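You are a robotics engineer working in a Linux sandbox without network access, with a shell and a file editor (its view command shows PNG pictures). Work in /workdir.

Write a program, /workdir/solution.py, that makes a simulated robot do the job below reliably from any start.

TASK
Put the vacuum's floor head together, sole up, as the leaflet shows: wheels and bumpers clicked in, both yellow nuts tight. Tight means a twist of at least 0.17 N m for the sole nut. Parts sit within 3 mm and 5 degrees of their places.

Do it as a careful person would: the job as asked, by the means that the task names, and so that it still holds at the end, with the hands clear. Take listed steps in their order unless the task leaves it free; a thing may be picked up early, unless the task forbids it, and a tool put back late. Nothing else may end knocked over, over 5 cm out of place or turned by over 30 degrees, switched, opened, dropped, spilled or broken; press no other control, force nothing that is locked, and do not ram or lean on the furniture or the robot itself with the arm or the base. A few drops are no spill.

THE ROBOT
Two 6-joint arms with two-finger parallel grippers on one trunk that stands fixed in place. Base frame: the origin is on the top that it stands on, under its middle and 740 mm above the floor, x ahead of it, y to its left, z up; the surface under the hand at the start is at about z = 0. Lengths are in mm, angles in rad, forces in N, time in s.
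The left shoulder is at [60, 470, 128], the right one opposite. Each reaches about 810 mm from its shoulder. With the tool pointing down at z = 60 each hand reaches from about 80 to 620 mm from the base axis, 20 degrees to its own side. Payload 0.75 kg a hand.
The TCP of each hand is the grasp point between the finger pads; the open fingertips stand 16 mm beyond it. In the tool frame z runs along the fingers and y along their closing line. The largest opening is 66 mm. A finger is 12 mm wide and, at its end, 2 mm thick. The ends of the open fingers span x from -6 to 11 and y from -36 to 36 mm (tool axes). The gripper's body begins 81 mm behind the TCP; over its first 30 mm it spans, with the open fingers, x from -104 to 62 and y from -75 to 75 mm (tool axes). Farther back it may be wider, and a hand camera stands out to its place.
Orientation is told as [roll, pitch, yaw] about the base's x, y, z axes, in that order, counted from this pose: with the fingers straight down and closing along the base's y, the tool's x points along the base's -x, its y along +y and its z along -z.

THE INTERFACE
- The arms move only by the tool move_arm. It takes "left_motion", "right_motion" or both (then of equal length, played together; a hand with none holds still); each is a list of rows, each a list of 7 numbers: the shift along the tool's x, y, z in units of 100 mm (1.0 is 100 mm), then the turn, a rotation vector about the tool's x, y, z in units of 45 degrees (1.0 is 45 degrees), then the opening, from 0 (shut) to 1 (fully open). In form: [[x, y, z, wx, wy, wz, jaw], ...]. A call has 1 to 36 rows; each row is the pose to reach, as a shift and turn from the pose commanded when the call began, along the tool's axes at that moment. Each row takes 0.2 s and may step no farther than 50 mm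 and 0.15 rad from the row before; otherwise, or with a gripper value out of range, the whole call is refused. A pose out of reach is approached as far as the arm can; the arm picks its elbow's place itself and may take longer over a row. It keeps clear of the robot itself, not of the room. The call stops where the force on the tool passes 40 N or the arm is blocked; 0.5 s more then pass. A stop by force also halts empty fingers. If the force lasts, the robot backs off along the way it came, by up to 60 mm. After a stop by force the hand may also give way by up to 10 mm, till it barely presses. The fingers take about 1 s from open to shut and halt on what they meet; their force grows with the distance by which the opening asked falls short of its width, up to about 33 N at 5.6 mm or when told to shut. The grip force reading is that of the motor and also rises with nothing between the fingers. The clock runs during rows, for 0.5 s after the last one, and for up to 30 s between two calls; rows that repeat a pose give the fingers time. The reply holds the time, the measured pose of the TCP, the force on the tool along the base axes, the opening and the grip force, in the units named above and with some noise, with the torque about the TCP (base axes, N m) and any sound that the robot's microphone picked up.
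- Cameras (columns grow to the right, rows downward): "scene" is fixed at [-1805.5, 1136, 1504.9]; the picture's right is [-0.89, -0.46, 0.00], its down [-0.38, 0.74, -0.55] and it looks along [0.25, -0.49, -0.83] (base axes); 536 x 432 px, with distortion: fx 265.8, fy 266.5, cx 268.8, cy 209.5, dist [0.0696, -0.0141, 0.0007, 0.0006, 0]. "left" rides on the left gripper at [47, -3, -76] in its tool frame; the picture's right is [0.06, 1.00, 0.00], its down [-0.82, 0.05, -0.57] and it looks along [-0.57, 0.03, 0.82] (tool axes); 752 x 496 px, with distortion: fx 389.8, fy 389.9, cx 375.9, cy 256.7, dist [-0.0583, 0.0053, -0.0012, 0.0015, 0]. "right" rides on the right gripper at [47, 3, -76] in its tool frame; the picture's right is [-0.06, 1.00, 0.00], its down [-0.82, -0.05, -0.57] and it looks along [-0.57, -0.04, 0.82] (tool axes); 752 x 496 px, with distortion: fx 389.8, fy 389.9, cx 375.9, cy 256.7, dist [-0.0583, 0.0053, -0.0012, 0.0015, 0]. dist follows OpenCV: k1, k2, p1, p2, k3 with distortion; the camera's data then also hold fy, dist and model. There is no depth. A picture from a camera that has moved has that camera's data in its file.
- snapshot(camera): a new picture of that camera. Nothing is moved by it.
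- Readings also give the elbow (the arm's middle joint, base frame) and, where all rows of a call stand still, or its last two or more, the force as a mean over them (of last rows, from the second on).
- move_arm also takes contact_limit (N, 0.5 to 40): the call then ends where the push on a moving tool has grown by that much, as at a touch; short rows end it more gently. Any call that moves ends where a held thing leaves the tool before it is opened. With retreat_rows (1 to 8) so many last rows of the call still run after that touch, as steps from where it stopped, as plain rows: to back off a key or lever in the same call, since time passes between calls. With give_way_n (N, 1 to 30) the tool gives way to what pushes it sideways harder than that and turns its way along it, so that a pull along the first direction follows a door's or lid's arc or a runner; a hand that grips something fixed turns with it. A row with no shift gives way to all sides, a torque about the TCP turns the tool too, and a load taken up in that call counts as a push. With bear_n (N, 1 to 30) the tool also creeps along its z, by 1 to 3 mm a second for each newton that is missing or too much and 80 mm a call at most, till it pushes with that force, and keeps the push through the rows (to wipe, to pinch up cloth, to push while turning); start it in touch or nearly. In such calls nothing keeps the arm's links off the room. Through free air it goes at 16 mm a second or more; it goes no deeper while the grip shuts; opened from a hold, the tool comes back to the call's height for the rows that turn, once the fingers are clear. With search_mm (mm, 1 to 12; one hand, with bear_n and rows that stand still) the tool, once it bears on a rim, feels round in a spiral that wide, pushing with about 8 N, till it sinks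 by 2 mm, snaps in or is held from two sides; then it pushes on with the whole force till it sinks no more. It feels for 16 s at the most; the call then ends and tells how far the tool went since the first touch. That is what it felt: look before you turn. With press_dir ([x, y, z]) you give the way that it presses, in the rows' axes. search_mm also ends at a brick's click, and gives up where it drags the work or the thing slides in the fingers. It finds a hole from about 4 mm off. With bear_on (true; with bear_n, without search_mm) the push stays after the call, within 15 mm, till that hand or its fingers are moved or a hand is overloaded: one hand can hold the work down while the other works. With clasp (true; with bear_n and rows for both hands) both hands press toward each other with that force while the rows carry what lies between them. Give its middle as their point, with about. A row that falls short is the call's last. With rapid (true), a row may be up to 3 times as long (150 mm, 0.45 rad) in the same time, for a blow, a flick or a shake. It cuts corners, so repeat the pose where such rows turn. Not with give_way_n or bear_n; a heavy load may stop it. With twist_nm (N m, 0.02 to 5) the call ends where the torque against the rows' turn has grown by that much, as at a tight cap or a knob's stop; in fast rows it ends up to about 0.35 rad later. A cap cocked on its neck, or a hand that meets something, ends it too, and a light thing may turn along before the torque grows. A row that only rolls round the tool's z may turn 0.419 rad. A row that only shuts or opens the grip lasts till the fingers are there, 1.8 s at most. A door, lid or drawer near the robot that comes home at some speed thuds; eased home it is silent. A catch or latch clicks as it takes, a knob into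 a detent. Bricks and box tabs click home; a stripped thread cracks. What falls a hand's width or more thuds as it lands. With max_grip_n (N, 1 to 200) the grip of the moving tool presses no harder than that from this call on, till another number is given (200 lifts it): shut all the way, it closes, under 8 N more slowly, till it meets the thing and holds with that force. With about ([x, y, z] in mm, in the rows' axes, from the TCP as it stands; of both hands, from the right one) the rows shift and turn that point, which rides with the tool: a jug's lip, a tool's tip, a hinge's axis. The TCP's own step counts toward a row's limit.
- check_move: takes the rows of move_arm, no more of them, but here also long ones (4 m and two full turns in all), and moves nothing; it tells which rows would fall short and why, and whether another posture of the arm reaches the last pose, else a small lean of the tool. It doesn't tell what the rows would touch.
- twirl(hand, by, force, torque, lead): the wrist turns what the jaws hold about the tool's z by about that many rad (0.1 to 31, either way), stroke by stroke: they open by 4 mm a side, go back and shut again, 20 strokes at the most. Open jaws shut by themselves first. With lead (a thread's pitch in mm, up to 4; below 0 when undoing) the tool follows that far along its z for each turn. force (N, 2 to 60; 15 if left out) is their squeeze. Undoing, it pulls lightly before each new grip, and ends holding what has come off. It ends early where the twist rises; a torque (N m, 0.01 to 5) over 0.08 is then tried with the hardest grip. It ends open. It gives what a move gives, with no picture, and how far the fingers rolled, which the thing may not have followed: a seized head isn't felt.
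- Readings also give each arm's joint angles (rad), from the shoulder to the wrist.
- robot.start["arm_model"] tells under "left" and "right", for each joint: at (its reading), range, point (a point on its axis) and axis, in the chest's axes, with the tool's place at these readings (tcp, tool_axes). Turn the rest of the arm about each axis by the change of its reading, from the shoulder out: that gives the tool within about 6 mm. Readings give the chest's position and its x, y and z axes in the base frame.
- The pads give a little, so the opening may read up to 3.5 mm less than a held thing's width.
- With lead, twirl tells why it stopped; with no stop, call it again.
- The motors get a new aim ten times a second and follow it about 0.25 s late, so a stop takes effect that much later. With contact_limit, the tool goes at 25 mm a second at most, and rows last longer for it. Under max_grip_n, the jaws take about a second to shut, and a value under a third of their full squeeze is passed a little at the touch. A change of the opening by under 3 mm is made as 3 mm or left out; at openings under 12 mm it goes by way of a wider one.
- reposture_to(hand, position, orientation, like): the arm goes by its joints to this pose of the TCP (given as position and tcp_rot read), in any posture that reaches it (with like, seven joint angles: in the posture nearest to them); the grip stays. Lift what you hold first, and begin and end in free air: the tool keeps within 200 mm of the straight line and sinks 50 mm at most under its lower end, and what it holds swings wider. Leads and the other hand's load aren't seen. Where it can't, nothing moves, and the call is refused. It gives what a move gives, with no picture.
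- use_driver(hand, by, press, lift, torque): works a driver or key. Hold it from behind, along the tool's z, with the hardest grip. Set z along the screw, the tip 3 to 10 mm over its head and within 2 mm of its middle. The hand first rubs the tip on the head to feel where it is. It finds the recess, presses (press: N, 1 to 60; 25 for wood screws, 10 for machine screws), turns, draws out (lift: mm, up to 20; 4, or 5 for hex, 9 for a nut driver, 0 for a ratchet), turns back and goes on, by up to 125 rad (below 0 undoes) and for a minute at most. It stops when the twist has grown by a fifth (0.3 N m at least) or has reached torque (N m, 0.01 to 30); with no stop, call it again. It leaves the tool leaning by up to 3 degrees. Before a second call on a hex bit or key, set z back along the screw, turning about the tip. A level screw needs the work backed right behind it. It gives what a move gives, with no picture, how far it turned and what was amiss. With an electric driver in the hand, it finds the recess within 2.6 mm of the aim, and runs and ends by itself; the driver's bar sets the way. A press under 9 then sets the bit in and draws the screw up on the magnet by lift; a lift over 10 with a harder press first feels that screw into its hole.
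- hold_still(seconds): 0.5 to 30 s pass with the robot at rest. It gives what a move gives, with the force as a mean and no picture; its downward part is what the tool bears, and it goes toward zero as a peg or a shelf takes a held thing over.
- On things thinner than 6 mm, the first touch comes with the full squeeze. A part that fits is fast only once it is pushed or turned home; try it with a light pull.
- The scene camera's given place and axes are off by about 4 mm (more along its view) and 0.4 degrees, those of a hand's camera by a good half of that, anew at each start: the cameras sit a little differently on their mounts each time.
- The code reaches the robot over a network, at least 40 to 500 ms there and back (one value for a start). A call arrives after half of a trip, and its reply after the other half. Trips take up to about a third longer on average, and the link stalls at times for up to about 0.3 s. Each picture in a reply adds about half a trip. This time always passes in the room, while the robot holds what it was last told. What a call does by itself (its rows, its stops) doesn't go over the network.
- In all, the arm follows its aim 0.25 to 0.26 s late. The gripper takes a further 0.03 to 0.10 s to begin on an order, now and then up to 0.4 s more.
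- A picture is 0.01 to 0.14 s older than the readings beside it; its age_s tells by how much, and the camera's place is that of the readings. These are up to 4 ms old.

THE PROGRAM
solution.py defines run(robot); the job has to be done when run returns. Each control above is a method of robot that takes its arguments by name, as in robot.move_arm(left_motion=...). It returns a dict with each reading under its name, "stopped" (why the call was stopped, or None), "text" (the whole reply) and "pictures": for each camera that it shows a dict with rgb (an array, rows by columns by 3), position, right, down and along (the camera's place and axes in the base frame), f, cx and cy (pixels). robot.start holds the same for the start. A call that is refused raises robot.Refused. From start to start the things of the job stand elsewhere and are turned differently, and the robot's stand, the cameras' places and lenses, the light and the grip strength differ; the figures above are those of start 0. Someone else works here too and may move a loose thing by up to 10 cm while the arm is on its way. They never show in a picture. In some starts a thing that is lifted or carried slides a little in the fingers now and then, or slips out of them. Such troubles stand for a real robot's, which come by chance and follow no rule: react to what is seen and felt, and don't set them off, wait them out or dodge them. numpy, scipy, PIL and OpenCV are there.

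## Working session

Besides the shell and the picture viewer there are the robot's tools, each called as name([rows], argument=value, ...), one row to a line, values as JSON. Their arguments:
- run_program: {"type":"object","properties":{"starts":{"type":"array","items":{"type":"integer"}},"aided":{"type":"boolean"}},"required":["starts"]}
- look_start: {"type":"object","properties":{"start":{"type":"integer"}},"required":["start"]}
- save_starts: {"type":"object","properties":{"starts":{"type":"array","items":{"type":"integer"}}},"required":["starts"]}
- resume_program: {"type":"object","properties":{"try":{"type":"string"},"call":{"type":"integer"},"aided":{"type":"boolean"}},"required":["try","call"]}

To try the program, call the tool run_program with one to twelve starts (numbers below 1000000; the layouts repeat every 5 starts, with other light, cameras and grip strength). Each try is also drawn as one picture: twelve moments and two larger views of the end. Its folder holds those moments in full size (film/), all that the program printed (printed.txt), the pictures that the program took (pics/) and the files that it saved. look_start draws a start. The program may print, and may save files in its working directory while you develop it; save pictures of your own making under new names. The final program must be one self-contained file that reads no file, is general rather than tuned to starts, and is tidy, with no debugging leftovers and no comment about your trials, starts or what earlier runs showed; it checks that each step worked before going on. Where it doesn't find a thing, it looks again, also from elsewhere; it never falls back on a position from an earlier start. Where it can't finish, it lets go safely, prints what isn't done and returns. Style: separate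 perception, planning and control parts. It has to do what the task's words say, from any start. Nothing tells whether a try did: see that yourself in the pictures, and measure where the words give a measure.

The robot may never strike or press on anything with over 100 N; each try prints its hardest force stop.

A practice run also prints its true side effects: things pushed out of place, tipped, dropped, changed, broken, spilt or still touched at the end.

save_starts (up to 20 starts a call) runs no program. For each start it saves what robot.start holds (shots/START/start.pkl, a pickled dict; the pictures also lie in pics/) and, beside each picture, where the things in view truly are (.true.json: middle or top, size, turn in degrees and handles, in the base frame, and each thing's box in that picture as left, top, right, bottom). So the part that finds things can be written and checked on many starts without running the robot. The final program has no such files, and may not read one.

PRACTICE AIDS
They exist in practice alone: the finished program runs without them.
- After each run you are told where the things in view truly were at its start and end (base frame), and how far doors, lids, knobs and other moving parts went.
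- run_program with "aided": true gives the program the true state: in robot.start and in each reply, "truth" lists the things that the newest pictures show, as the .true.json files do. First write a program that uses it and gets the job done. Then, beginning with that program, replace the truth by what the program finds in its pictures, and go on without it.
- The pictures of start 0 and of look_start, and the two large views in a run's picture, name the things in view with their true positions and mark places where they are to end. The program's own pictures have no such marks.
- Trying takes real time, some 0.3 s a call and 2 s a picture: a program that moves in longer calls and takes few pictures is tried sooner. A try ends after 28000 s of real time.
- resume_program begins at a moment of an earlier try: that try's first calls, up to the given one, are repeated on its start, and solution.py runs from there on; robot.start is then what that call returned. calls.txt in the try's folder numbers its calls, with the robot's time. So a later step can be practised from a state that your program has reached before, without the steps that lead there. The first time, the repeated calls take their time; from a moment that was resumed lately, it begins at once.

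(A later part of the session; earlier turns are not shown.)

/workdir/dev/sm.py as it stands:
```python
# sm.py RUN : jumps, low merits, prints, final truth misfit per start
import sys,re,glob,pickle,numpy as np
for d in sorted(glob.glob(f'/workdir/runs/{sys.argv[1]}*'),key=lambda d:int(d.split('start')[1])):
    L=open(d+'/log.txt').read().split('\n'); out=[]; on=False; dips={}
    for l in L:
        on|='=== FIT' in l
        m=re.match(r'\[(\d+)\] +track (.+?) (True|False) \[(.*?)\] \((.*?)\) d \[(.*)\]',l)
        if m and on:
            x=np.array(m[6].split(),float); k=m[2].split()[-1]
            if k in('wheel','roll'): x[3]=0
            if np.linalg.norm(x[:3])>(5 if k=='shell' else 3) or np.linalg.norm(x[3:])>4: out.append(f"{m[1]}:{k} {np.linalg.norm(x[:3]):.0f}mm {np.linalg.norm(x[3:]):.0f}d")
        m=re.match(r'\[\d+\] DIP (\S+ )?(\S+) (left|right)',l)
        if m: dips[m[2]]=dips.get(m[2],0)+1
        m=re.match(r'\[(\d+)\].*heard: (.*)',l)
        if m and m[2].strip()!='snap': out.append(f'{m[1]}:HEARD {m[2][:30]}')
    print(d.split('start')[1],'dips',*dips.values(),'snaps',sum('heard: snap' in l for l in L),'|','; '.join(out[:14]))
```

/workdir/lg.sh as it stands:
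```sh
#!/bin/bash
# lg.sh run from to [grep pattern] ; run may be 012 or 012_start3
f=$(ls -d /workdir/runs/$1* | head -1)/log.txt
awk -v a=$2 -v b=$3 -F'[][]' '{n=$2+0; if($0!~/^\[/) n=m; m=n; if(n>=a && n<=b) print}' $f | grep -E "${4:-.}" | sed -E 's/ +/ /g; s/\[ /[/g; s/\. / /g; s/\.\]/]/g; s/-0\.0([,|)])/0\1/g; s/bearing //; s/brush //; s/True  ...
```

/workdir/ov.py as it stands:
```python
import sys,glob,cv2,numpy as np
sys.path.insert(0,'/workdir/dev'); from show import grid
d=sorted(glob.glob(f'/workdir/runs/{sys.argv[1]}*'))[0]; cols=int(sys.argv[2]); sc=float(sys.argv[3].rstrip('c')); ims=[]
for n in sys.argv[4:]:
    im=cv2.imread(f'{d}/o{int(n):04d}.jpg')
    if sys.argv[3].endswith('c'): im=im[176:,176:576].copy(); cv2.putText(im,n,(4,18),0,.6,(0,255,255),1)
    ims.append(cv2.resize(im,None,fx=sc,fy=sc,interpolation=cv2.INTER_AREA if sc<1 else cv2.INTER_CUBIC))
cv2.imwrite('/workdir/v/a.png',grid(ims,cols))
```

run_program(starts=[8,10,11,12,13,14,15,16,17,18,19,20], aided=true)

```text
start 8: the program ran to its end; ended at 1372 s after 782 calls; force stops 0; side effects: none; picture: runs/025_start8/film.png
truly, at the start (base frame, mm): floor head shell middle [206.0, 28.0, 18.0], turned -103.0 degrees; brush roll middle [128.0, 235.0, 26.0], turned -2.0 degrees; sole plate middle [157.0, -242.0, 19.0], turned -7.0 degrees; floor head leaflet middle [447.0, 3.0, 133.0], turned -87.0 degrees; yellow tea towel middle [454.0, 400.0, 28.0], its own corners [[438.0, 371.0, 1.0], [396.0, 317.0, 8.0], [480.0, 339.0, 1.0], [473.0, 569.0, 1.0]], 21% lying open; sole plate tray middle [154.0, -260.0, 11.0], turned -97.0 degrees; brush roll tray middle [129.0, 280.0, 15.0], turned -92.0 degrees; orange t-shirt middle [424.0, -354.0, 35.0],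 its own corners (two of the hem, then the upper outer ends) [[322.0, -375.0, 2.0], [415.0, -391.0, 2.0], [498.0, -423.0, 3.0], [387.0, -259.0, 1.0]], the middle of its top edge [527.0, -322.0, 9.0], 23% lying open
truly, at the end (base frame, mm): floor head shell middle [188.0, 24.0, 18.0], turned -104.0 degrees; bearing block middle [129.0, -72.0, 19.0], turned 76.0 degrees; bearing block middle [178.0, 136.0, 19.0], turned -103.0 degrees; brush roll middle [154.0, 34.0, 22.0], turned -103.0 degrees; sole plate middle [176.0, 27.0, 31.0], turned -103.0 degrees; rear wheel middle [242.0, 124.0, 25.0], turned -103.0 degrees; sole nut middle [229.0, 68.0, 32.0], turned 109.0 degrees; rubber bumper middle [92.0, -60.0, 20.0], turned -103.0 degrees; sole nut middle [205.0, -33.0, 32.0], turned 9.0 degrees; rubber bumper middle [141.0, 144.0, 20.0], turned -103.0 degrees; sole plate tray middle [154.0, -260.0, 11.0], turned -97.0 degrees; brush roll tray middle [128.0, 280.0, 15.0], turned -91.0 degrees; orange t-shirt middle [424.0, -354.0, 35.0], its own corners (two of the hem, then the upper outer ends) [[322.0, -375.0, 2.0], [415.0, -391.0, 2.0], [498.0, -423.0, 3.0], [387.0, -259.0, 1.0]], the middle of its top edge [527.0, -322.0, 9.0], 23% lying open; yellow tea towel middle [454.0, 400.0, 28.0], its own corners [[438.0, 371.0, 1.0], [396.0, 317.0, 8.0], [480.0, 339.0, 1.0], [473.0, 569.0, 1.0]], 21% lying open; floor head leaflet middle [447.0, 3.0, 133.0], turned -87.0 degrees
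220 Trying again, as the bumper has been moved.
546 The nut took a twist of 0.23 N m.
585 Trying again, as the fingers didn't get round the nut.
762 The nut took a twist of 0.30 N m.
782 The floor head is put together.

start 10: the program ran to its end; ended at 1367 s after 777 calls; force stops 0; side effects: none; picture: runs/025_start10/film.png
truly, at the start (base frame, mm): floor head shell middle [162.0, -5.0, 18.0], turned -88.0 degrees; brush roll middle [141.0, 234.0, 26.0], turned 3.0 degrees; sole plate middle [164.0, -252.0, 19.0], turned 0.0 degrees; rubber bumper middle [247.0, 318.0, 16.0], turned -87.0 degrees; floor head leaflet middle [464.0, 52.0, 133.0], turned -85.0 degrees; yellow tea towel middle [454.0, 401.0, 28.0], its own corners [[438.0, 371.0, 1.0], [396.0, 317.0, 8.0], [480.0, 339.0, 1.0], [473.0, 569.0, 1.0]], 21% lying open; sole plate tray middle [164.0, -271.0, 11.0], turned -90.0 degrees; brush roll tray middle [139.0, 278.0, 15.0], turned -87.0 degrees; orange t-shirt middle [424.0, -354.0, 35.0], its own corners (two of the hem, then the upper outer ends) [[322.0, -374.0, 2.0], [415.0, -390.0, 2.0], [498.0, -423.0, 3.0], [388.0, -259.0, 1.0]], the middle of its top edge [527.0, -322.0, 9.0], 23% lying open
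truly, at the end (base frame, mm): floor head shell middle [143.0, -2.0, 18.0], turned -90.0 degrees; bearing block middle [109.0, -110.0, 19.0], turned 91.0 degrees; bearing block middle [106.0, 104.0, 19.0], turned -89.0 degrees; brush roll middle [107.0, -3.0, 22.0], turned -89.0 degrees; sole plate middle [130.0, -1.0, 31.0], turned -90.0 degrees; rear wheel middle [172.0, 107.0, 25.0], turned -90.0 degrees; rear wheel middle [173.0, -111.0, 25.0], turned 91.0 degrees; sole nut middle [172.0, 50.0, 32.0], turned 21.0 degrees; rubber bumper middle [70.0, -108.0, 20.0], turned -89.0 degrees; sole nut middle [173.0, -54.0, 32.0], turned 33.0 degrees; rubber bumper middle [69.0, 102.0, 20.0], turned -89.0 degrees; sole plate tray middle [164.0, -271.0, 11.0], turned -90.0 degrees; brush roll tray middle [138.0, 279.0, 15.0], turned -87.0 degrees; orange t-shirt middle [424.0, -354.0, 35.0], its own corners (two of the hem, then the upper outer ends) [[322.0, -374.0, 2.0], [415.0, -390.0, 2.0], [498.0, -423.0, 3.0], [388.0, -259.0, 1.0]], the middle of its top edge [527.0, -322.0, 9.0], 23% lying open; yellow tea towel middle [454.0, 401.0, 28.0], its own corners [[438.0, 371.0, 1.0], [396.0, 317.0, 8.0], [480.0, 339.0, 1.0], [473.0, 569.0, 1.0]], 21% lying open; floor head leaflet middle [464.0, 52.0, 133.0], turned -85.0 degrees
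549 The nut took a twist of 0.28 N m.
564 Trying again, as the nut has been moved.
757 The nut took a twist of 0.28 N m.
777 The floor head is put together.

start 11: the program ran to its end; ended at 1587 s after 854 calls; force stops 0; side effects: none; picture: runs/025_start11/film.png
truly, at the start (base frame, mm): floor head shell middle [171.0, 28.0, 18.0], turned -96.0 degrees; brush roll middle [142.0, 233.0, 26.0], turned 1.0 degrees; sole plate middle [137.0, -230.0, 19.0], turned 7.0 degrees; floor head leaflet middle [447.0, 14.0, 133.0], turned -94.0 degrees; yellow tea towel middle [454.0, 400.0, 28.0], its own corners [[438.0, 371.0, 1.0], [396.0, 317.0, 8.0], [480.0, 339.0, 1.0], [473.0, 569.0, 1.0]], 21% lying open; sole plate tray middle [139.0, -248.0, 11.0], turned -83.0 degrees; brush roll tray middle [140.0, 278.0, 15.0], turned -89.0 degrees; orange t-shirt middle [424.0, -354.0, 35.0], its own corners (two of the hem, then the upper outer ends) [[322.0, -375.0, 2.0], [415.0, -391.0, 2.0], [498.0, -423.0, 3.0], [387.0, -259.0, 1.0]], the middle of its top edge [527.0, -322.0, 9.0], 23% lying open
truly, at the end (base frame, mm): floor head shell middle [153.0, 28.0, 18.0], turned -100.0 degrees; bearing block middle [99.0, -72.0, 19.0], turned 80.0 degrees; bearing block middle [136.0, 139.0, 19.0], turned -100.0 degrees; brush roll middle [118.0, 36.0, 22.0], turned -100.0 degrees; sole plate middle [141.0, 31.0, 31.0], turned -100.0 degrees; rear wheel middle [200.0, 131.0, 25.0], turned -99.0 degrees; rear wheel middle [164.0, -84.0, 25.0], turned 80.0 degrees; sole nut middle [191.0, 74.0, 32.0], turned 1.0 degrees; rubber bumper middle [63.0, -63.0, 20.0], turned -100.0 degrees; sole nut middle [173.0, -28.0, 32.0], turned 20.0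 degrees; rubber bumper middle [98.0, 144.0, 20.0], turned -99.0 degrees; brush roll tray middle [139.0, 278.0, 15.0], turned -89.0 degrees; sole plate tray middle [139.0, -248.0, 11.0], turned -83.0 degrees; orange t-shirt middle [424.0, -354.0, 35.0], its own corners (two of the hem, then the upper outer ends) [[322.0, -375.0, 2.0], [415.0, -391.0, 2.0], [498.0, -423.0, 3.0], [387.0, -259.0, 1.0]], the middle of its top edge [527.0, -322.0, 9.0], 23% lying open; yellow tea towel middle [454.0, 400.0, 28.0], its own corners [[438.0, 371.0, 1.0], [396.0, 317.0, 8.0], [480.0, 339.0, 1.0], [473.0, 569.0, 1.0]], 21% lying open; floor head leaflet middle [447.0, 14.0, 133.0], turned -94.0 degrees
194 Trying again, as the brush roll has been moved.
621 The nut took a twist of 0.23 N m.
834 The nut took a twist of 0.27 N m.
854 The floor head is put together.

start 12: the program ran to its end; ended at 1386 s after 785 calls; force stops 0; side effects: none; picture: runs/025_start12/film.png
truly, at the start (base frame, mm): floor head shell middle [167.0, 7.0, 18.0], turned -97.0 degrees; brush roll middle [134.0, 233.0, 26.0], turned 2.0 degrees; sole plate middle [170.0, -249.0, 19.0], turned -3.0 degrees; rubber bumper middle [242.0, 316.0, 16.0], turned -88.0 degrees; floor head leaflet middle [470.0, 64.0, 133.0], turned -90.0 degrees; yellow tea towel middle [454.0, 401.0, 28.0], its own corners [[438.0, 371.0, 1.0], [396.0, 317.0, 8.0], [480.0, 339.0, 1.0], [473.0, 569.0, 1.0]], 21% lying open; sole plate tray middle [169.0, -267.0, 11.0], turned -93.0 degrees; orange t-shirt middle [424.0, -354.0, 35.0], its own corners (two of the hem, then the upper outer ends) [[322.0, -374.0, 2.0], [415.0, -390.0, 2.0], [498.0, -423.0, 3.0], [388.0, -259.0, 1.0]], the middle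 of its top edge [527.0, -322.0, 9.0], 23% lying open; brush roll tray middle [133.0, 278.0, 15.0], turned -88.0 degrees
truly, at the end (base frame, mm): floor head shell middle [148.0, 7.0, 18.0], turned -100.0 degrees; bearing block middle [94.0, -92.0, 19.0], turned 80.0 degrees; bearing block middle [131.0, 119.0, 19.0], turned -100.0 degrees; brush roll middle [113.0, 14.0, 22.0], turned -100.0 degrees; sole plate middle [136.0, 10.0, 31.0], turned -100.0 degrees; rear wheel middle [196.0, 109.0, 25.0], turned -100.0 degrees; rear wheel middle [158.0, -105.0, 25.0], turned 80.0 degrees; sole nut middle [168.0, -49.0, 32.0], turned 37.0 degrees; rubber bumper middle [57.0, -84.0, 20.0], turned -100.0 degrees; sole nut middle [186.0, 53.0, 32.0], turned 10.0 degrees; rubber bumper middle [93.0, 123.0, 20.0], turned -100.0 degrees; sole plate tray middle [169.0, -267.0, 11.0], turned -93.0 degrees; brush roll tray middle [132.0, 279.0, 15.0], turned -88.0 degrees; orange t-shirt middle [424.0, -354.0, 35.0], its own corners (two of the hem, then the upper outer ends) [[322.0, -374.0, 2.0], [415.0, -390.0, 2.0], [498.0, -423.0, 3.0], [388.0, -259.0, 1.0]], the middle of its top edge [527.0, -322.0, 9.0], 23% lying open; yellow tea towel middle [454.0, 401.0, 28.0], its own corners [[438.0, 371.0, 1.0], [396.0, 317.0, 8.0], [480.0, 339.0, 1.0], [473.0, 569.0, 1.0]], 21% lying open; floor head leaflet middle [470.0, 64.0, 133.0], turned -90.0 degrees
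217 Trying again, as the bumper has been moved.
557 The nut took a twist of 0.23 N m.
765 The nut took a twist of 0.25 N m.
785 The floor head is put together.

start 13: the program ran to its end; ended at 1375 s after 768 calls; force stops 0; side effects: none; picture: runs/025_start13/film.png
truly, at the start (base frame, mm): floor head shell middle [206.0, 28.0, 18.0], turned -103.0 degrees; brush roll middle [128.0, 235.0, 26.0], turned -2.0 degrees; sole plate middle [157.0, -242.0, 19.0], turned -7.0 degrees; rubber bumper middle [240.0, 312.0, 16.0], turned -92.0 degrees; floor head leaflet middle [447.0, 3.0, 133.0], turned -87.0 degrees; yellow tea towel middle [454.0, 400.0, 28.0], its own corners [[438.0, 371.0, 1.0], [396.0, 317.0, 8.0], [480.0, 339.0, 1.0], [473.0, 569.0, 1.0]], 21% lying open; sole plate tray middle [154.0, -260.0, 11.0], turned -97.0 degrees; brush roll tray middle [129.0, 280.0, 15.0], turned -92.0 degrees; orange t-shirt middle [424.0, -354.0, 35.0], its own corners (two of the hem, then the upper outer ends) [[322.0, -375.0, 2.0], [415.0, -391.0, 2.0], [498.0, -423.0, 3.0], [387.0, -259.0, 1.0]], the middle of its top edge [527.0, -322.0, 9.0], 23% lying open
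truly, at the end (base frame, mm): floor head shell middle [196.0, 25.0, 18.0], turned -107.0 degrees; bearing block middle [130.0, -67.0, 19.0], turned 73.0 degrees; bearing block middle [193.0, 138.0, 19.0], turned -107.0 degrees; brush roll middle [162.0, 36.0, 22.0], turned -107.0 degrees; sole plate middle [184.0, 30.0, 31.0], turned -107.0 degrees; rear wheel middle [256.0, 121.0, 25.0], turned -107.0 degrees; rear wheel middle [192.0, -87.0, 25.0], turned 73.0 degrees; sole nut middle [239.0, 66.0, 32.0], turned 9.0 degrees; rubber bumper middle [94.0, -53.0, 20.0], turned -108.0 degrees; sole nut middle [209.0, -33.0, 32.0], turned 12.0 degrees; rubber bumper middle [156.0, 147.0, 20.0], turned -106.0 degrees; sole plate tray middle [154.0, -260.0, 11.0], turned -97.0 degrees; brush roll tray middle [128.0, 280.0, 15.0], turned -91.0 degrees; orange t-shirt middle [424.0, -354.0, 35.0], its own corners (two of the hem, then the upper outer ends) [[322.0, -375.0, 2.0], [415.0, -391.0, 2.0], [498.0, -423.0, 3.0], [387.0, -259.0, 1.0]], the middle of its top edge [527.0, -322.0, 9.0], 23% lying open; yellow tea towel middle [454.0, 400.0, 28.0], its own corners [[438.0, 371.0, 1.0], [396.0, 317.0, 8.0], [480.0, 339.0, 1.0], [473.0, 569.0, 1.0]], 21% lying open; floor head leaflet middle [447.0, 3.0, 133.0], turned -87.0 degrees
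524 The nut took a twist of 0.24 N m.
748 The nut took a twist of 0.28 N m.
768 The floor head is put together.

start 14: the program ran to its end; ended at 1525 s after 824 calls; force stops 0; side effects: none; picture: runs/025_start14/film.png
truly, at the start (base frame, mm): floor head shell middle [205.0, 9.0, 18.0], turned -81.0 degrees; brush roll middle [146.0, 236.0, 26.0], turned 5.0 degrees; sole plate middle [124.0, -244.0, 19.0], turned 3.0 degrees; rubber bumper middle [28.0, -335.0, 16.0], turned 3.0 degrees; rubber bumper middle [249.0, 325.0, 16.0], turned -85.0 degrees; floor head leaflet middle [440.0, 55.0, 133.0], turned -86.0 degrees; yellow tea towel middle [454.0, 400.0, 28.0], its own corners [[438.0, 371.0, 1.0], [396.0, 317.0, 8.0], [480.0, 339.0, 1.0], [473.0, 569.0, 1.0]], 21% lying open; brush roll tray middle [142.0, 281.0, 15.0], turned -85.0 degrees; orange t-shirt middle [424.0, -354.0, 35.0], its own corners (two of the hem, then the upper outer ends) [[322.0, -375.0, 2.0], [415.0, -391.0, 2.0], [498.0, -423.0, 3.0], [387.0, -259.0, 1.0]], the middle of its top edge [527.0, -322.0, 9.0], 23% lying open; sole plate tray middle [124.0, -263.0, 11.0], turned -87.0 degrees
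truly, at the end (base frame, mm): floor head shell middle [183.0, 3.0, 18.0], turned -88.0 degrees; bearing block middle [152.0, -105.0, 19.0], turned 93.0 degrees; bearing block middle [142.0, 109.0, 19.0], turned -88.0 degrees; brush roll middle [148.0, 2.0, 22.0], turned -87.0 degrees; sole plate middle [170.0, 4.0, 31.0], turned -88.0 degrees; rear wheel middle [208.0, 113.0, 25.0], turned -87.0 degrees; rear wheel middle [217.0, -105.0, 25.0], turned 92.0 degrees; sole nut middle [210.0, 56.0, 32.0], turned 54.0 degrees; rubber bumper middle [114.0, -105.0, 20.0], turned -88.0 degrees; sole nut middle [215.0, -48.0, 32.0], turned 9.0 degrees; rubber bumper middle [105.0, 105.0, 20.0], turned -88.0 degrees; brush roll tray middle [142.0, 281.0, 15.0], turned -85.0 degrees; sole plate tray middle [124.0, -263.0, 11.0], turned -87.0 degrees; orange t-shirt middle [424.0, -354.0, 35.0], its own corners (two of the hem, then the upper outer ends) [[322.0, -375.0, 2.0], [415.0, -391.0, 2.0], [498.0, -423.0, 3.0], [387.0, -259.0, 1.0]], the middle of its top edge [527.0, -322.0, 9.0], 23% lying open; yellow tea towel middle [454.0, 400.0, 28.0], its own corners [[438.0, 371.0, 1.0], [396.0, 317.0, 8.0], [480.0, 339.0, 1.0], [473.0, 569.0, 1.0]], 21% lying open; floor head leaflet middle [440.0, 55.0, 133.0], turned -86.0 degrees
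364 Trying again, as the right arm: stopped in row 9 (right hand): the held thing left the tool; the commanded pos
599 The nut took a twist of 0.27 N m.
804 The nut took a twist of 0.27 N m.
824 The floor head is put together.

start 15: the program ran to its end; ended at 1335 s after 776 calls; force stops 0; side effects: none; picture: runs/025_start15/film.png
truly, at the start (base frame, mm): floor head shell middle [162.0, -5.0, 18.0], turned -88.0 degrees; brush roll middle [141.0, 234.0, 26.0], turned 3.0 degrees; sole plate middle [164.0, -252.0, 19.0], turned 0.0 degrees; rubber bumper middle [247.0, 318.0, 16.0], turned -87.0 degrees; floor head leaflet middle [464.0, 52.0, 133.0], turned -85.0 degrees; yellow tea towel middle [454.0, 400.0, 28.0], its own corners [[438.0, 371.0, 1.0], [396.0, 317.0, 8.0], [480.0, 339.0, 1.0], [473.0, 569.0, 1.0]], 21% lying open; brush roll tray middle [139.0, 278.0, 15.0], turned -87.0 degrees; sole plate tray middle [164.0, -271.0, 11.0], turned -90.0 degrees; orange t-shirt middle [424.0, -354.0, 35.0], its own corners (two of the hem, then the upper outer ends) [[322.0, -375.0, 2.0], [415.0, -391.0, 2.0], [498.0, -423.0, 3.0], [387.0, -259.0, 1.0]], the middle of its top edge [527.0, -322.0, 9.0], 23% lying open
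truly, at the end (base frame, mm): floor head shell middle [144.0, -8.0, 18.0], turned -94.0 degrees; bearing block middle [102.0, -112.0, 19.0], turned 86.0 degrees; bearing block middle [116.0, 102.0, 19.0], turned -94.0 degrees; brush roll middle [110.0, -5.0, 22.0], turned -94.0 degrees; sole plate middle [132.0, -6.0, 31.0], turned -94.0 degrees; rear wheel middle [180.0, 99.0, 25.0], turned -94.0 degrees; rear wheel middle [167.0, -118.0, 25.0], turned 86.0 degrees; sole nut middle [177.0, 43.0, 32.0], turned 29.0 degrees; rubber bumper middle [64.0, -108.0, 20.0], turned -94.0 degrees; sole nut middle [170.0, -61.0, 32.0], turned 30.0 degrees; rubber bumper middle [77.0, 102.0, 20.0], turned -94.0 degrees; sole plate tray middle [164.0, -271.0, 11.0], turned -90.0 degrees; brush roll tray middle [139.0, 278.0, 15.0], turned -87.0 degrees; orange t-shirt middle [424.0, -354.0, 35.0], its own corners (two of the hem, then the upper outer ends) [[322.0, -375.0, 2.0], [415.0, -391.0, 2.0], [498.0, -423.0, 3.0], [387.0, -259.0, 1.0]], the middle of its top edge [527.0, -322.0, 9.0], 23% lying open; yellow tea towel middle [454.0, 400.0, 28.0], its own corners [[438.0, 371.0, 1.0], [396.0, 317.0, 8.0], [480.0, 339.0, 1.0], [473.0, 569.0, 1.0]], 21% lying open; floor head leaflet middle [464.0, 52.0, 133.0], turned -85.0 degrees
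541 The nut took a twist of 0.25 N m.
756 The nut took a twist of 0.27 N m.
776 The floor head is put together.

start 16: the program ran to its end; ended at 1305 s after 776 calls; force stops 0; side effects: none; picture: runs/025_start16/film.png
truly, at the start (base frame, mm): floor head shell middle [171.0, 28.0, 18.0], turned -96.0 degrees; brush roll middle [142.0, 233.0, 26.0], turned 1.0 degrees; sole plate middle [137.0, -230.0, 19.0], turned 7.0 degrees; rubber bumper middle [250.0, 315.0, 16.0], turned -89.0 degrees; floor head leaflet middle [447.0, 14.0, 133.0], turned -94.0 degrees; yellow tea towel middle [454.0, 400.0, 28.0], its own corners [[438.0, 371.0, 1.0], [396.0, 317.0, 8.0], [480.0, 339.0, 1.0], [473.0, 569.0, 1.0]], 21% lying open; brush roll tray middle [140.0, 278.0, 15.0], turned -89.0 degrees; sole plate tray middle [139.0, -248.0, 11.0], turned -83.0 degrees; orange t-shirt middle [424.0, -354.0, 35.0], its own corners (two of the hem, then the upper outer ends) [[322.0, -375.0, 2.0], [415.0, -391.0, 2.0], [498.0, -423.0, 3.0], [387.0, -259.0, 1.0]], the middle of its top edge [527.0, -322.0, 9.0], 23% lying open
truly, at the end (base frame, mm): floor head shell middle [159.0, 26.0, 18.0], turned -101.0 degrees; bearing block middle [102.0, -73.0, 19.0], turned 79.0 degrees; bearing block middle [144.0, 137.0, 19.0], turned -101.0 degrees; brush roll middle [123.0, 33.0, 22.0], turned -101.0 degrees; sole plate middle [146.0, 29.0, 31.0], turned -101.0 degrees; rear wheel middle [209.0, 127.0, 25.0], turned -101.0 degrees; rear wheel middle [166.0, -87.0, 25.0], turned 79.0 degrees; sole nut middle [198.0, 71.0, 32.0], turned 2.0 degrees; rubber bumper middle [66.0, -63.0, 20.0], turned -101.0 degrees; sole nut middle [178.0,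 -31.0, 32.0], turned 26.0 degrees; rubber bumper middle [107.0, 143.0, 20.0], turned -102.0 degrees; brush roll tray middle [140.0, 279.0, 15.0], turned -89.0 degrees; sole plate tray middle [139.0, -248.0, 11.0], turned -83.0 degrees; orange t-shirt middle [424.0, -354.0, 35.0], its own corners (two of the hem, then the upper outer ends) [[322.0, -375.0, 2.0], [415.0, -391.0, 2.0], [498.0, -423.0, 3.0], [387.0, -259.0, 1.0]], the middle of its top edge [527.0, -322.0, 9.0], 23% lying open; yellow tea towel middle [454.0, 400.0, 28.0], its own corners [[438.0, 371.0, 1.0], [396.0, 317.0, 8.0], [480.0, 339.0, 1.0], [473.0, 569.0, 1.0]], 21% lying open; floor head leaflet middle [447.0, 14.0, 133.0], turned -94.0 degrees
529 The nut took a twist of 0.27 N m.
756 The nut took a twist of 0.24 N m.
776 The floor head is put together.

start 17: the program ran to its end; ended at 1438 s after 754 calls; force stops 0; side effects: none; picture: runs/025_start17/film.png
truly, at the start (base frame, mm): floor head shell middle [167.0, 7.0, 18.0], turned -97.0 degrees; brush roll middle [134.0, 233.0, 26.0], turned 2.0 degrees; sole plate middle [170.0, -249.0, 19.0], turned -3.0 degrees; yellow tea towel middle [454.0, 400.0, 28.0], its own corners [[438.0, 371.0, 1.0], [396.0, 317.0, 8.0], [480.0, 339.0, 1.0], [473.0, 569.0, 1.0]], 21% lying open; floor head leaflet middle [470.0, 63.0, 133.0], turned -90.0 degrees; sole plate tray middle [169.0, -267.0, 11.0], turned -93.0 degrees; brush roll tray middle [133.0, 278.0, 15.0], turned -88.0 degrees; orange t-shirt middle [424.0, -354.0, 35.0], its own corners (two of the hem, then the upper outer ends) [[322.0, -375.0, 2.0], [415.0, -391.0, 2.0], [498.0, -423.0, 3.0], [387.0, -259.0, 1.0]], the middle of its top edge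 [527.0, -322.0, 9.0], 23% lying open
truly, at the end (base frame, mm): floor head shell middle [148.0, 8.0, 18.0], turned -103.0 degrees; bearing block middle [89.0, -88.0, 19.0], turned 77.0 degrees; bearing block middle [138.0, 120.0, 19.0], turned -103.0 degrees; brush roll middle [114.0, 17.0, 22.0], turned -103.0 degrees; sole plate middle [136.0, 11.0, 31.0], turned -103.0 degrees; rear wheel middle [202.0, 107.0, 25.0], turned -103.0 degrees; rear wheel middle [152.0, -105.0, 25.0], turned 77.0 degrees; sole nut middle [165.0, -50.0, 32.0], turned 32.0 degrees; rubber bumper middle [53.0, -78.0, 20.0], turned -103.0 degrees; sole nut middle [189.0, 52.0, 32.0], turned 49.0 degrees; rubber bumper middle [101.0, 127.0, 20.0], turned -102.0 degrees; sole plate tray middle [169.0, -267.0, 11.0], turned -93.0 degrees; brush roll tray middle [132.0, 279.0, 15.0], turned -88.0 degrees; orange t-shirt middle [424.0, -354.0, 35.0], its own corners (two of the hem, then the upper outer ends) [[322.0, -375.0, 2.0], [415.0, -391.0, 2.0], [498.0, -423.0, 3.0], [387.0, -259.0, 1.0]], the middle of its top edge [527.0, -322.0, 9.0], 23% lying open; yellow tea towel middle [454.0, 400.0, 28.0], its own corners [[438.0, 371.0, 1.0], [396.0, 317.0, 8.0], [480.0, 339.0, 1.0], [473.0, 569.0, 1.0]], 21% lying open; floor head leaflet middle [470.0, 63.0, 133.0], turned -90.0 degrees
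535 The nut took a twist of 0.27 N m.
734 The nut took a twist of 0.27 N m.
754 The floor head is put together.

start 18: the program ran to its end; ended at 1504 s after 746 calls; force stops 0; side effects: none; picture: runs/025_start18/film.png
truly, at the start (base frame, mm): floor head shell middle [206.0, 28.0, 18.0], turned -103.0 degrees; brush roll middle [128.0, 235.0, 26.0], turned -2.0 degrees; sole plate middle [157.0, -242.0, 19.0], turned -7.0 degrees; orange t-shirt middle [424.0, -354.0, 35.0], its own corners (two of the hem, then the upper outer ends) [[322.0, -375.0, 2.0], [415.0, -391.0, 2.0], [498.0, -423.0, 3.0], [387.0, -259.0, 1.0]], the middle of its top edge [527.0, -322.0, 9.0], 23% lying open; yellow tea towel middle [454.0, 400.0, 28.0], its own corners [[438.0, 371.0, 1.0], [396.0, 317.0, 8.0], [480.0, 339.0, 1.0], [473.0, 569.0, 1.0]], 21% lying open; brush roll tray middle [129.0, 280.0, 15.0], turned -92.0 degrees; sole plate tray middle [154.0, -260.0, 11.0], turned -97.0 degrees; floor head leaflet middle [447.0, 3.0, 133.0], turned -87.0 degrees
truly, at the end (base frame, mm): floor head shell middle [192.0, 30.0, 18.0], turned -108.0 degrees; bearing block middle [126.0, -61.0, 19.0], turned 72.0 degrees; bearing block middle [192.0, 143.0, 19.0], turned -108.0 degrees; brush roll middle [160.0, 41.0, 22.0], turned -108.0 degrees; sole plate middle [181.0, 35.0, 31.0], turned -108.0 degrees; rear wheel middle [254.0, 125.0, 25.0], turned -108.0 degrees; rear wheel middle [187.0, -82.0, 25.0], turned 72.0 degrees; sole nut middle [237.0, 71.0, 32.0], turned 3.0 degrees; rubber bumper middle [90.0, -47.0, 20.0], turned -108.0 degrees; sole nut middle [205.0, -28.0, 32.0], turned 9.0 degrees; rubber bumper middle [155.0,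 153.0, 20.0], turned -108.0 degrees; sole plate tray middle [155.0, -260.0, 11.0], turned -97.0 degrees; brush roll tray middle [127.0, 281.0, 15.0], turned -91.0 degrees; orange t-shirt middle [424.0, -354.0, 35.0], its own corners (two of the hem, then the upper outer ends) [[322.0, -375.0, 2.0], [415.0, -391.0, 2.0], [498.0, -423.0, 3.0], [387.0, -259.0, 1.0]], the middle of its top edge [527.0, -322.0, 9.0], 23% lying open; yellow tea towel middle [454.0, 400.0, 28.0], its own corners [[438.0, 371.0, 1.0], [396.0, 317.0, 8.0], [480.0, 339.0, 1.0], [473.0, 569.0, 1.0]], 21% lying open; floor head leaflet middle [447.0, 3.0, 133.0], turned -87.0 degrees
510 The nut took a twist of 0.26 N m.
726 The nut took a twist of 0.26 N m.
746 The floor head is put together.

start 19: the program ran to its end; ended at 1416 s after 829 calls; force stops 0; side effects: none; picture: runs/025_start19/film.png
truly, at the start (base frame, mm): floor head shell middle [205.0, 9.0, 18.0], turned -81.0 degrees; brush roll middle [146.0, 236.0, 26.0], turned 5.0 degrees; sole plate middle [124.0, -244.0, 19.0], turned 3.0 degrees; floor head leaflet middle [440.0, 55.0, 133.0], turned -86.0 degrees; yellow tea towel middle [454.0, 400.0, 28.0], its own corners [[438.0, 371.0, 1.0], [396.0, 317.0, 8.0], [480.0, 339.0, 1.0], [473.0, 569.0, 1.0]], 21% lying open; brush roll tray middle [142.0, 281.0, 15.0], turned -85.0 degrees; sole plate tray middle [124.0, -263.0, 11.0], turned -87.0 degrees; orange t-shirt middle [424.0, -354.0, 35.0], its own corners (two of the hem, then the upper outer ends) [[322.0, -375.0, 2.0], [415.0, -391.0, 2.0], [498.0, -423.0, 3.0], [387.0, -259.0, 1.0]], the middle of its top edge [527.0, -322.0, 9.0], 23% lying open
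truly, at the end (base frame, mm): floor head shell middle [182.0, 2.0, 18.0], turned -89.0 degrees; bearing block middle [150.0, -106.0, 19.0], turned 92.0 degrees; bearing block middle [144.0, 108.0, 19.0], turned -89.0 degrees; brush roll middle [147.0, 2.0, 22.0], turned -88.0 degrees; sole plate middle [170.0, 3.0, 31.0], turned -89.0 degrees; rear wheel middle [209.0, 112.0, 25.0], turned -89.0 degrees; rear wheel middle [214.0, -106.0, 25.0], turned 91.0 degrees; sole nut middle [211.0, 55.0, 32.0], turned 19.0 degrees; rubber bumper middle [111.0, -104.0, 20.0], turned -88.0 degrees; sole nut middle [213.0, -49.0, 32.0], turned 17.0 degrees; rubber bumper middle [106.0, 106.0, 20.0], turned -88.0 degrees; brush roll tray middle [142.0, 281.0, 15.0], turned -85.0 degrees; sole plate tray middle [124.0, -263.0, 11.0], turned -87.0 degrees; orange t-shirt middle [424.0, -354.0, 35.0], its own corners (two of the hem, then the upper outer ends) [[322.0, -375.0, 2.0], [415.0, -391.0, 2.0], [498.0, -423.0, 3.0], [387.0, -259.0, 1.0]], the middle of its top edge [527.0, -322.0, 9.0], 23% lying open; yellow tea towel middle [454.0, 400.0, 28.0], its own corners [[438.0, 371.0, 1.0], [396.0, 317.0, 8.0], [480.0, 339.0, 1.0], [473.0, 569.0, 1.0]], 21% lying open; floor head leaflet middle [440.0, 55.0, 133.0], turned -86.0 degrees
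600 The nut took a twist of 0.25 N m.
809 The nut took a twist of 0.27 N m.
829 The floor head is put together.

start 20: the program ran to its end; ended at 1298 s after 806 calls; force stops 0; side effects: none; picture: runs/025_start20/film.png
truly, at the start (base frame, mm): floor head shell middle [162.0, -5.0, 18.0], turned -88.0 degrees; brush roll middle [141.0, 234.0, 26.0], turned 3.0 degrees; sole plate middle [164.0, -252.0, 19.0], turned 0.0 degrees; rear wheel middle [116.0, 317.0, 26.0], turned -87.0 degrees; rear wheel middle [181.0, 320.0, 26.0], turned -87.0 degrees; rubber bumper middle [64.0, -339.0, 16.0], turned 0.0 degrees; sole nut middle [224.0, -339.0, 11.0], turned 90.0 degrees; rubber bumper middle [247.0, 318.0, 16.0], turned -87.0 degrees; floor head leaflet middle [464.0, 52.0, 133.0], turned -85.0 degrees; yellow tea towel middle [454.0, 400.0, 28.0], its own corners [[438.0, 371.0, 1.0], [396.0, 317.0, 8.0], [480.0, 339.0, 1.0], [473.0, 569.0, 1.0]], 21% lying open; brush roll tray middle [139.0, 278.0, 15.0], turned -87.0 degrees; sole plate tray middle [164.0, -271.0, 11.0], turned -90.0 degrees; orange t-shirt middle [424.0, -354.0, 35.0], its own corners (two of the hem, then the upper outer ends) [[322.0, -375.0, 2.0], [415.0, -391.0, 2.0], [498.0, -423.0, 3.0], [387.0, -259.0, 1.0]], the middle of its top edge [527.0, -322.0, 9.0], 23% lying open
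truly, at the end (base frame, mm): floor head shell middle [140.0, -13.0, 18.0], turned -89.0 degrees; bearing block middle [107.0, -120.0, 19.0], turned 91.0 degrees; bearing block middle [101.0, 94.0, 19.0], turned -89.0 degrees; brush roll middle [104.0, -13.0, 22.0], turned -88.0 degrees; sole plate middle [127.0, -12.0, 31.0], turned -89.0 degrees; rear wheel middle [167.0, 97.0, 25.0], turned -89.0 degrees; rear wheel middle [172.0, -121.0, 25.0], turned 91.0 degrees; sole nut middle [168.0, 40.0, 32.0], turned 49.0 degrees; rubber bumper middle [69.0, -119.0, 20.0], turned -89.0 degrees; sole nut middle [170.0, -64.0, 32.0], turned 53.0 degrees; rubber bumper middle [64.0, 91.0, 20.0], turned -88.0 degrees; sole plate tray middle [164.0, -271.0, 11.0], turned -90.0 degrees; brush roll tray middle [139.0, 279.0, 15.0], turned -87.0 degrees; orange t-shirt middle [424.0, -354.0, 35.0], its own corners (two of the hem, then the upper outer ends) [[322.0, -375.0, 2.0], [415.0, -391.0, 2.0], [498.0, -423.0, 3.0], [387.0, -259.0, 1.0]], the middle of its top edge [527.0, -322.0, 9.0], 23% lying open; yellow tea towel middle [454.0, 400.0, 28.0], its own corners [[438.0, 371.0, 1.0], [396.0, 317.0, 8.0], [480.0, 339.0, 1.0], [473.0, 569.0, 1.0]], 21% lying open; floor head leaflet middle [464.0, 52.0, 133.0], turned -85.0 degrees
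553 The nut took a twist of 0.27 N m.
786 The nut took a twist of 0.21 N m.
806 The floor head is put together.
```

```bash
cd /workdir; cp -r src src_025; python3 dev/sm.py 025; ./lg.sh 025_start14 356 385 'move|discover|PRINT|choose|track (nut|sole)' 170 | head -40; ./lg.sh 025_start8 578 592 'move|track nut|PRINT' 150
```

```text
8 dips 2 1 4 3 1 2 snaps 4 | 107:roll 5mm 0d; 220:bumper 52mm 2d; 589:nut 3mm 0d
10 dips 2 1 2 2 1 2 snaps 4 | 564:nut 90mm 0d
11 dips 2 1 2 2 1 2 snaps 4 | 155:wheel 4mm 0d; 158:wheel 3mm 0d; 194:roll 20mm 180d; 405:plate 3mm 4d; 847:wheel 5mm 1d; 852:wheel 4mm 1d
12 dips 2 1 2 3 1 2 snaps 4 | 217:bumper 59mm 5d
13 dips 2 1 3 2 1 2 snaps 4 | 
14 dips 2 1 2 2 1 2 snaps 4 | 
15 dips 2 1 2 2 1 2 snaps 4 | 
16 dips 3 1 2 4 1 2 snaps 4 | 
17 dips 2 1 2 2 1 2 snaps 4 | 
18 dips 2 1 2 2 1 2 snaps 4 | 
19 dips 2 1 2 6 1 2 snaps 4 | 284:bumper 5mm 1d; 615:nut 3mm 1d
20 dips 2 1 2 3 1 2 snaps 4 | 
[356] move r 24 t=707 [132 -229.5 72.8] F [-2 -4 -3] Tz 0.03 gap 65.9 0.1 
[357] track sole plate [1.06, 1.07] (114.3,-265.7,22.7|0.4,0.3,2.2) d [0.39 0.05 -0.27 0.21 -0.23 -0.24]
[358] move r 7 t=710 [132.1 -229.9 59.6] F [-2 -3 -2] Tz 0.04 gap 28.0 0.0 
[359] move r 8 t=712 [131.5 -229.7 38.3] F [-1 3 1] Tz 0.03 gap 28.0 0.0 
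[360] track sole plate [1.11, 1.13] (114.5,-265.7,22.7|0.3,0.2,2.2) d [0.53 0.19 -0.14 0.04 0 -0.03]
[361] move r 4 t=714 [131.9 -228.2 37.9] F [2 3 1] Tz 0.01 gap 28.0 0.1 
[362] move r 4 t=716 [131.7 -229.6 37.7] F [1 -2 -4] Tz -0.07 gap 28.0 0.0 
[363] move r 2 t=717 [131.4 -229.6 37.7] F [1 2 1] Tz 0.04 gap 16.0 32.0 
[364] move r 9 t=720 [131.1 -229.5 67.9] F [-2 0 -1] Tz 0.06 gap 0.0 25.3 stopped in row 9 (right hand): the held thing left the tool; the commanded pose is now the measu
[364] PRINT Trying again, as the right arm: stopped in row 9 (right hand): the held thing left the tool; the commanded pose is now the measured one.
[366] move r 6 t=723 [131.6 -229.6 73.9] F [2 5 -2] Tz -0.02 gap 0.0 25.0 
[369] move r 28 t=731 [239.4 -315.1 167.9] F [-0 -0 -2] Tz 0.01 gap 0.0 24.7 
[371] move l 14 t=735 [154 15.2 183.5] F [-2 6 -6] Tz 0.08 gap 65.9 0.0 
[374] move l 14 t=741 [229.1 312.6 171.4] F [5 -6 5] Tz 0.03 gap 65.9 0.1 
[376] move r 13 t=745 [153.7 -261.6 186.4] F [1 6 1] Tz -0.04 gap 65.9 0.0 
[377] track nut [1.1, 1.05] (177.1,-327.0,3.1|0.2,-0.9,-1.0) d [-0.02 0.04 -0.22 -0.06 -0.15 0.67]
[377] track nut [0.92, 0.93] (96.0,-330.2,3.1|-0.2,0.5,-0.7) d [0.1 0.05 -0.19 0.07 0.02 -0.51]
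[377] discover sole plate [0.9, 0.76, 0.65, 0.39, 0.06, 0.54] ['(114.9,-266.4,21.3|1.0,0.6,1.6)'] 9.4s
[379] choose right 0.11 (15.5,27.2,15.0|180.0,0.0,0.0) (0.0,0.0,34.0|0.0,0.0,0.0) seat
[381] move r 21 t=760 [133.2 -231 69.1] F [-1 -1 -3] Tz -0.02 gap 65.9 0.2 
[382] track sole plate [1.07, 1.09] (115.0,-266.5,22.0|0.5,0.2,1.5) d [0.67 -0.3 0.97 -0.64 -0.61 -0.21]
[383] move r 6 t=762 [133.6 -229.2 58.3] F [1 6 0] Tz 0.03 gap 28.0 0.2 
[384] move r 8 t=765 [132.4 -230.4 36.6] F [-1 4 -0] Tz 0.01 gap 28.0 0.1 
[385] track sole plate [1.11, 1.12] (115.1,-266.6,22.1|0.3,0.2,1.5) d [0.17 0.09 0.05 0.01 0.27 -0.05]
[581] move l 18 t=1027 [305.7 6.1 50.6] F [2 -4 3] Tz -0.11 gap 66.0 0.0 
[582] track nut [1.02, 1.04] (308.4,-0.9,-0.3|-0.7,0,-0.3) d [-1.08 -0 -0.46 -0.18 0.05 -0.74]
[583] move l 6 t=1030 [306.1 6.7 31.5] F [-5 11 -6] Tz 0.01 gap 36.1 0.2 
[584] move l 6 t=1032 [307.8 8 17.2] F [-3 8 -2] Tz 0.07 gap 35.9 0.0 
[585] track nut [1.28, 1.28] (308.6,-1.1,-0.2|-0.1,0.0,-0.5) d [0.38 -0.43 0.18 0.11 0.12 -0.17]
[585] PRINT Trying again, as the fingers didn't get round the nut.
[586] move l 13 t=1035 [307.3 8.6 79.2] F [-3 5 -0] Tz -0.01 gap 36.1 0.1 
[588] move l 19 t=1040 [148.8 26.4 181 ] F [-4 11 -5] Tz -0.06 gap 66.0 0.0 
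[589] track nut [0.41, 0.74] (311.2,0.5,0.0|-0.1,0.0,-1.1) d [2.93 1.63 0.23 0 0.01 -0.3 ]
[589] track nut [0.99, 1.06] (52.0,65.0,25.5|0.0,0.0,121.7) d [-0.11 -0.08 -0.02 0.01 -0.04 0.03]
```

```bash
cd /workdir; ./lg.sh 025_start11 30 200 'discover (brush|wheel)|track brush|FIT' 130 | head -24; ./lg.sh 025_start11 845 853 'track wheel' 150; python3 ov.py 025_start11 2 0.7 36 194 847 852
```

```text
[36] discover wheel [0.89, 0.88, 0.39, 0.96, 0.94, 0.89] ['(183.7,318.6,26.0|0,-0.2,91.9)', '(118.6,317.2,26.1|0,0.2,90.0)'] 1.7s
[36] discover roll [0.25, 0.66, 0.6, 0.24, 0.06, 0.02] [] 35.4s
[39] discover roll [0.32, 0.38, 0.74, 0.02, 0.03, 0.05] ['(120.2,232.4,24.4|-1.1,-0.5,-179.0)'] 16.4s
[42] track roll False [0.29, 0.29] (120.4,232.4,24.4|-1.1,-0.5,-179.0) d [0 0 0 0 0 0]
[42] discover roll [0.29, 1.26, 0.2, 0.08, 0.05, 0.47] [] 13.7s
[42] === FIT block (-107, 0, 4) real 464s [-0.21 0.12 0.1 0.32 -0.17 2.39] [-0.07 0.12 0.08 0.24 0.49 -1.43]
[67] === FIT block (107, 0, 4) real 508s [-0.23 0.06 0.22 0.3 -0.3 2.36] [-0.07 0.13 0.07 0.24 0.51 -1.43]
[93] === FIT roll (0, 0, 22) real 549s [-0.24 0.03 0.29 0.37 -0.36 2.35] [-0.08 0.14 0.06 0.25 0.51 -1.43]
[96] track roll False [0.16, 0.19] (120.3,232.2,23.9|-1.0,-0.5,-179.0) d [0 0 0 0 0 0]
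[96] discover roll [0.95, 0.39, 0.42, 0.1, 0.17, 0.09] [] 15.6s
[99] discover roll [0.08, 0.17, 0.1, 0.07, 0.11, 0.06] [] 11.2s
[102] track roll False [0.06, 0.08] (120.2,232.2,24.0|-1.0,-0.5,-179.0) d [0 0 0 0 0 0]
[102] discover roll [0.03, 0.07, 0.04, 0.06, 0.03, 0.03] [] 14.6s
[105] track roll False [0.22, 0.24] (120.2,232.2,23.9|-1.0,-0.5,-179.0) d [0 0 0 0 0 0]
[105] discover roll [0.15, 0.06, 1.1, 0.08, 0.07, 0.04] [] 12.8s
[110] track roll False [0.11, 0.13] (120.3,232.1,24.0|-1.0,-0.5,-179.0) d [0 0 0 0 0 0]
[110] discover roll [0.1, 0.12, 0.13, 0.14, 0.13, 0.06] [] 10.8s
[113] track roll False [0.16, 0.18] (120.3,232.2,24.0|-1.0,-0.5,-179.0) d [0 0 0 0 0 0]
[113] discover roll [0.99, 0.18, 0.38, 0.1, 0.11] [] 11.2s
[118] track roll [0.63, 0.64] (120.2,232.4,24.0|-1.2,-0.5,-178.8) d [0.08 -0.22 -0.03 -0.25 -0.02 0.23]
[118] discover roll [0.21, 0.94, 0.27, 0.12, 0.05, 0.04] [] 11.6s
[121] discover roll [0.07, 0.03, 0.05, 0.07, 0.19, 0.04] [] 10.4s
[124] track roll False [0.11, 0.65] (120.4,232.6,23.9|-1.2,-0.5,-178.8) d [0 0 0 0 0 0]
[124] discover roll [0.04, 0.06, 0.03, 0.05] [] 10.7s
[847] track wheel [0.29, 0.74] (110.5,69.3,24.9|0.3,0.1,0.7) d [1.48 4.33 0.07 0.02 -0 0.6 ]
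[852] track wheel [0.99, 1.17] (108.7,65.7,24.9|0.3,0.0,2.1) d [-1.86 -3.52 0.05 -0.04 -0.06 1.34]
```

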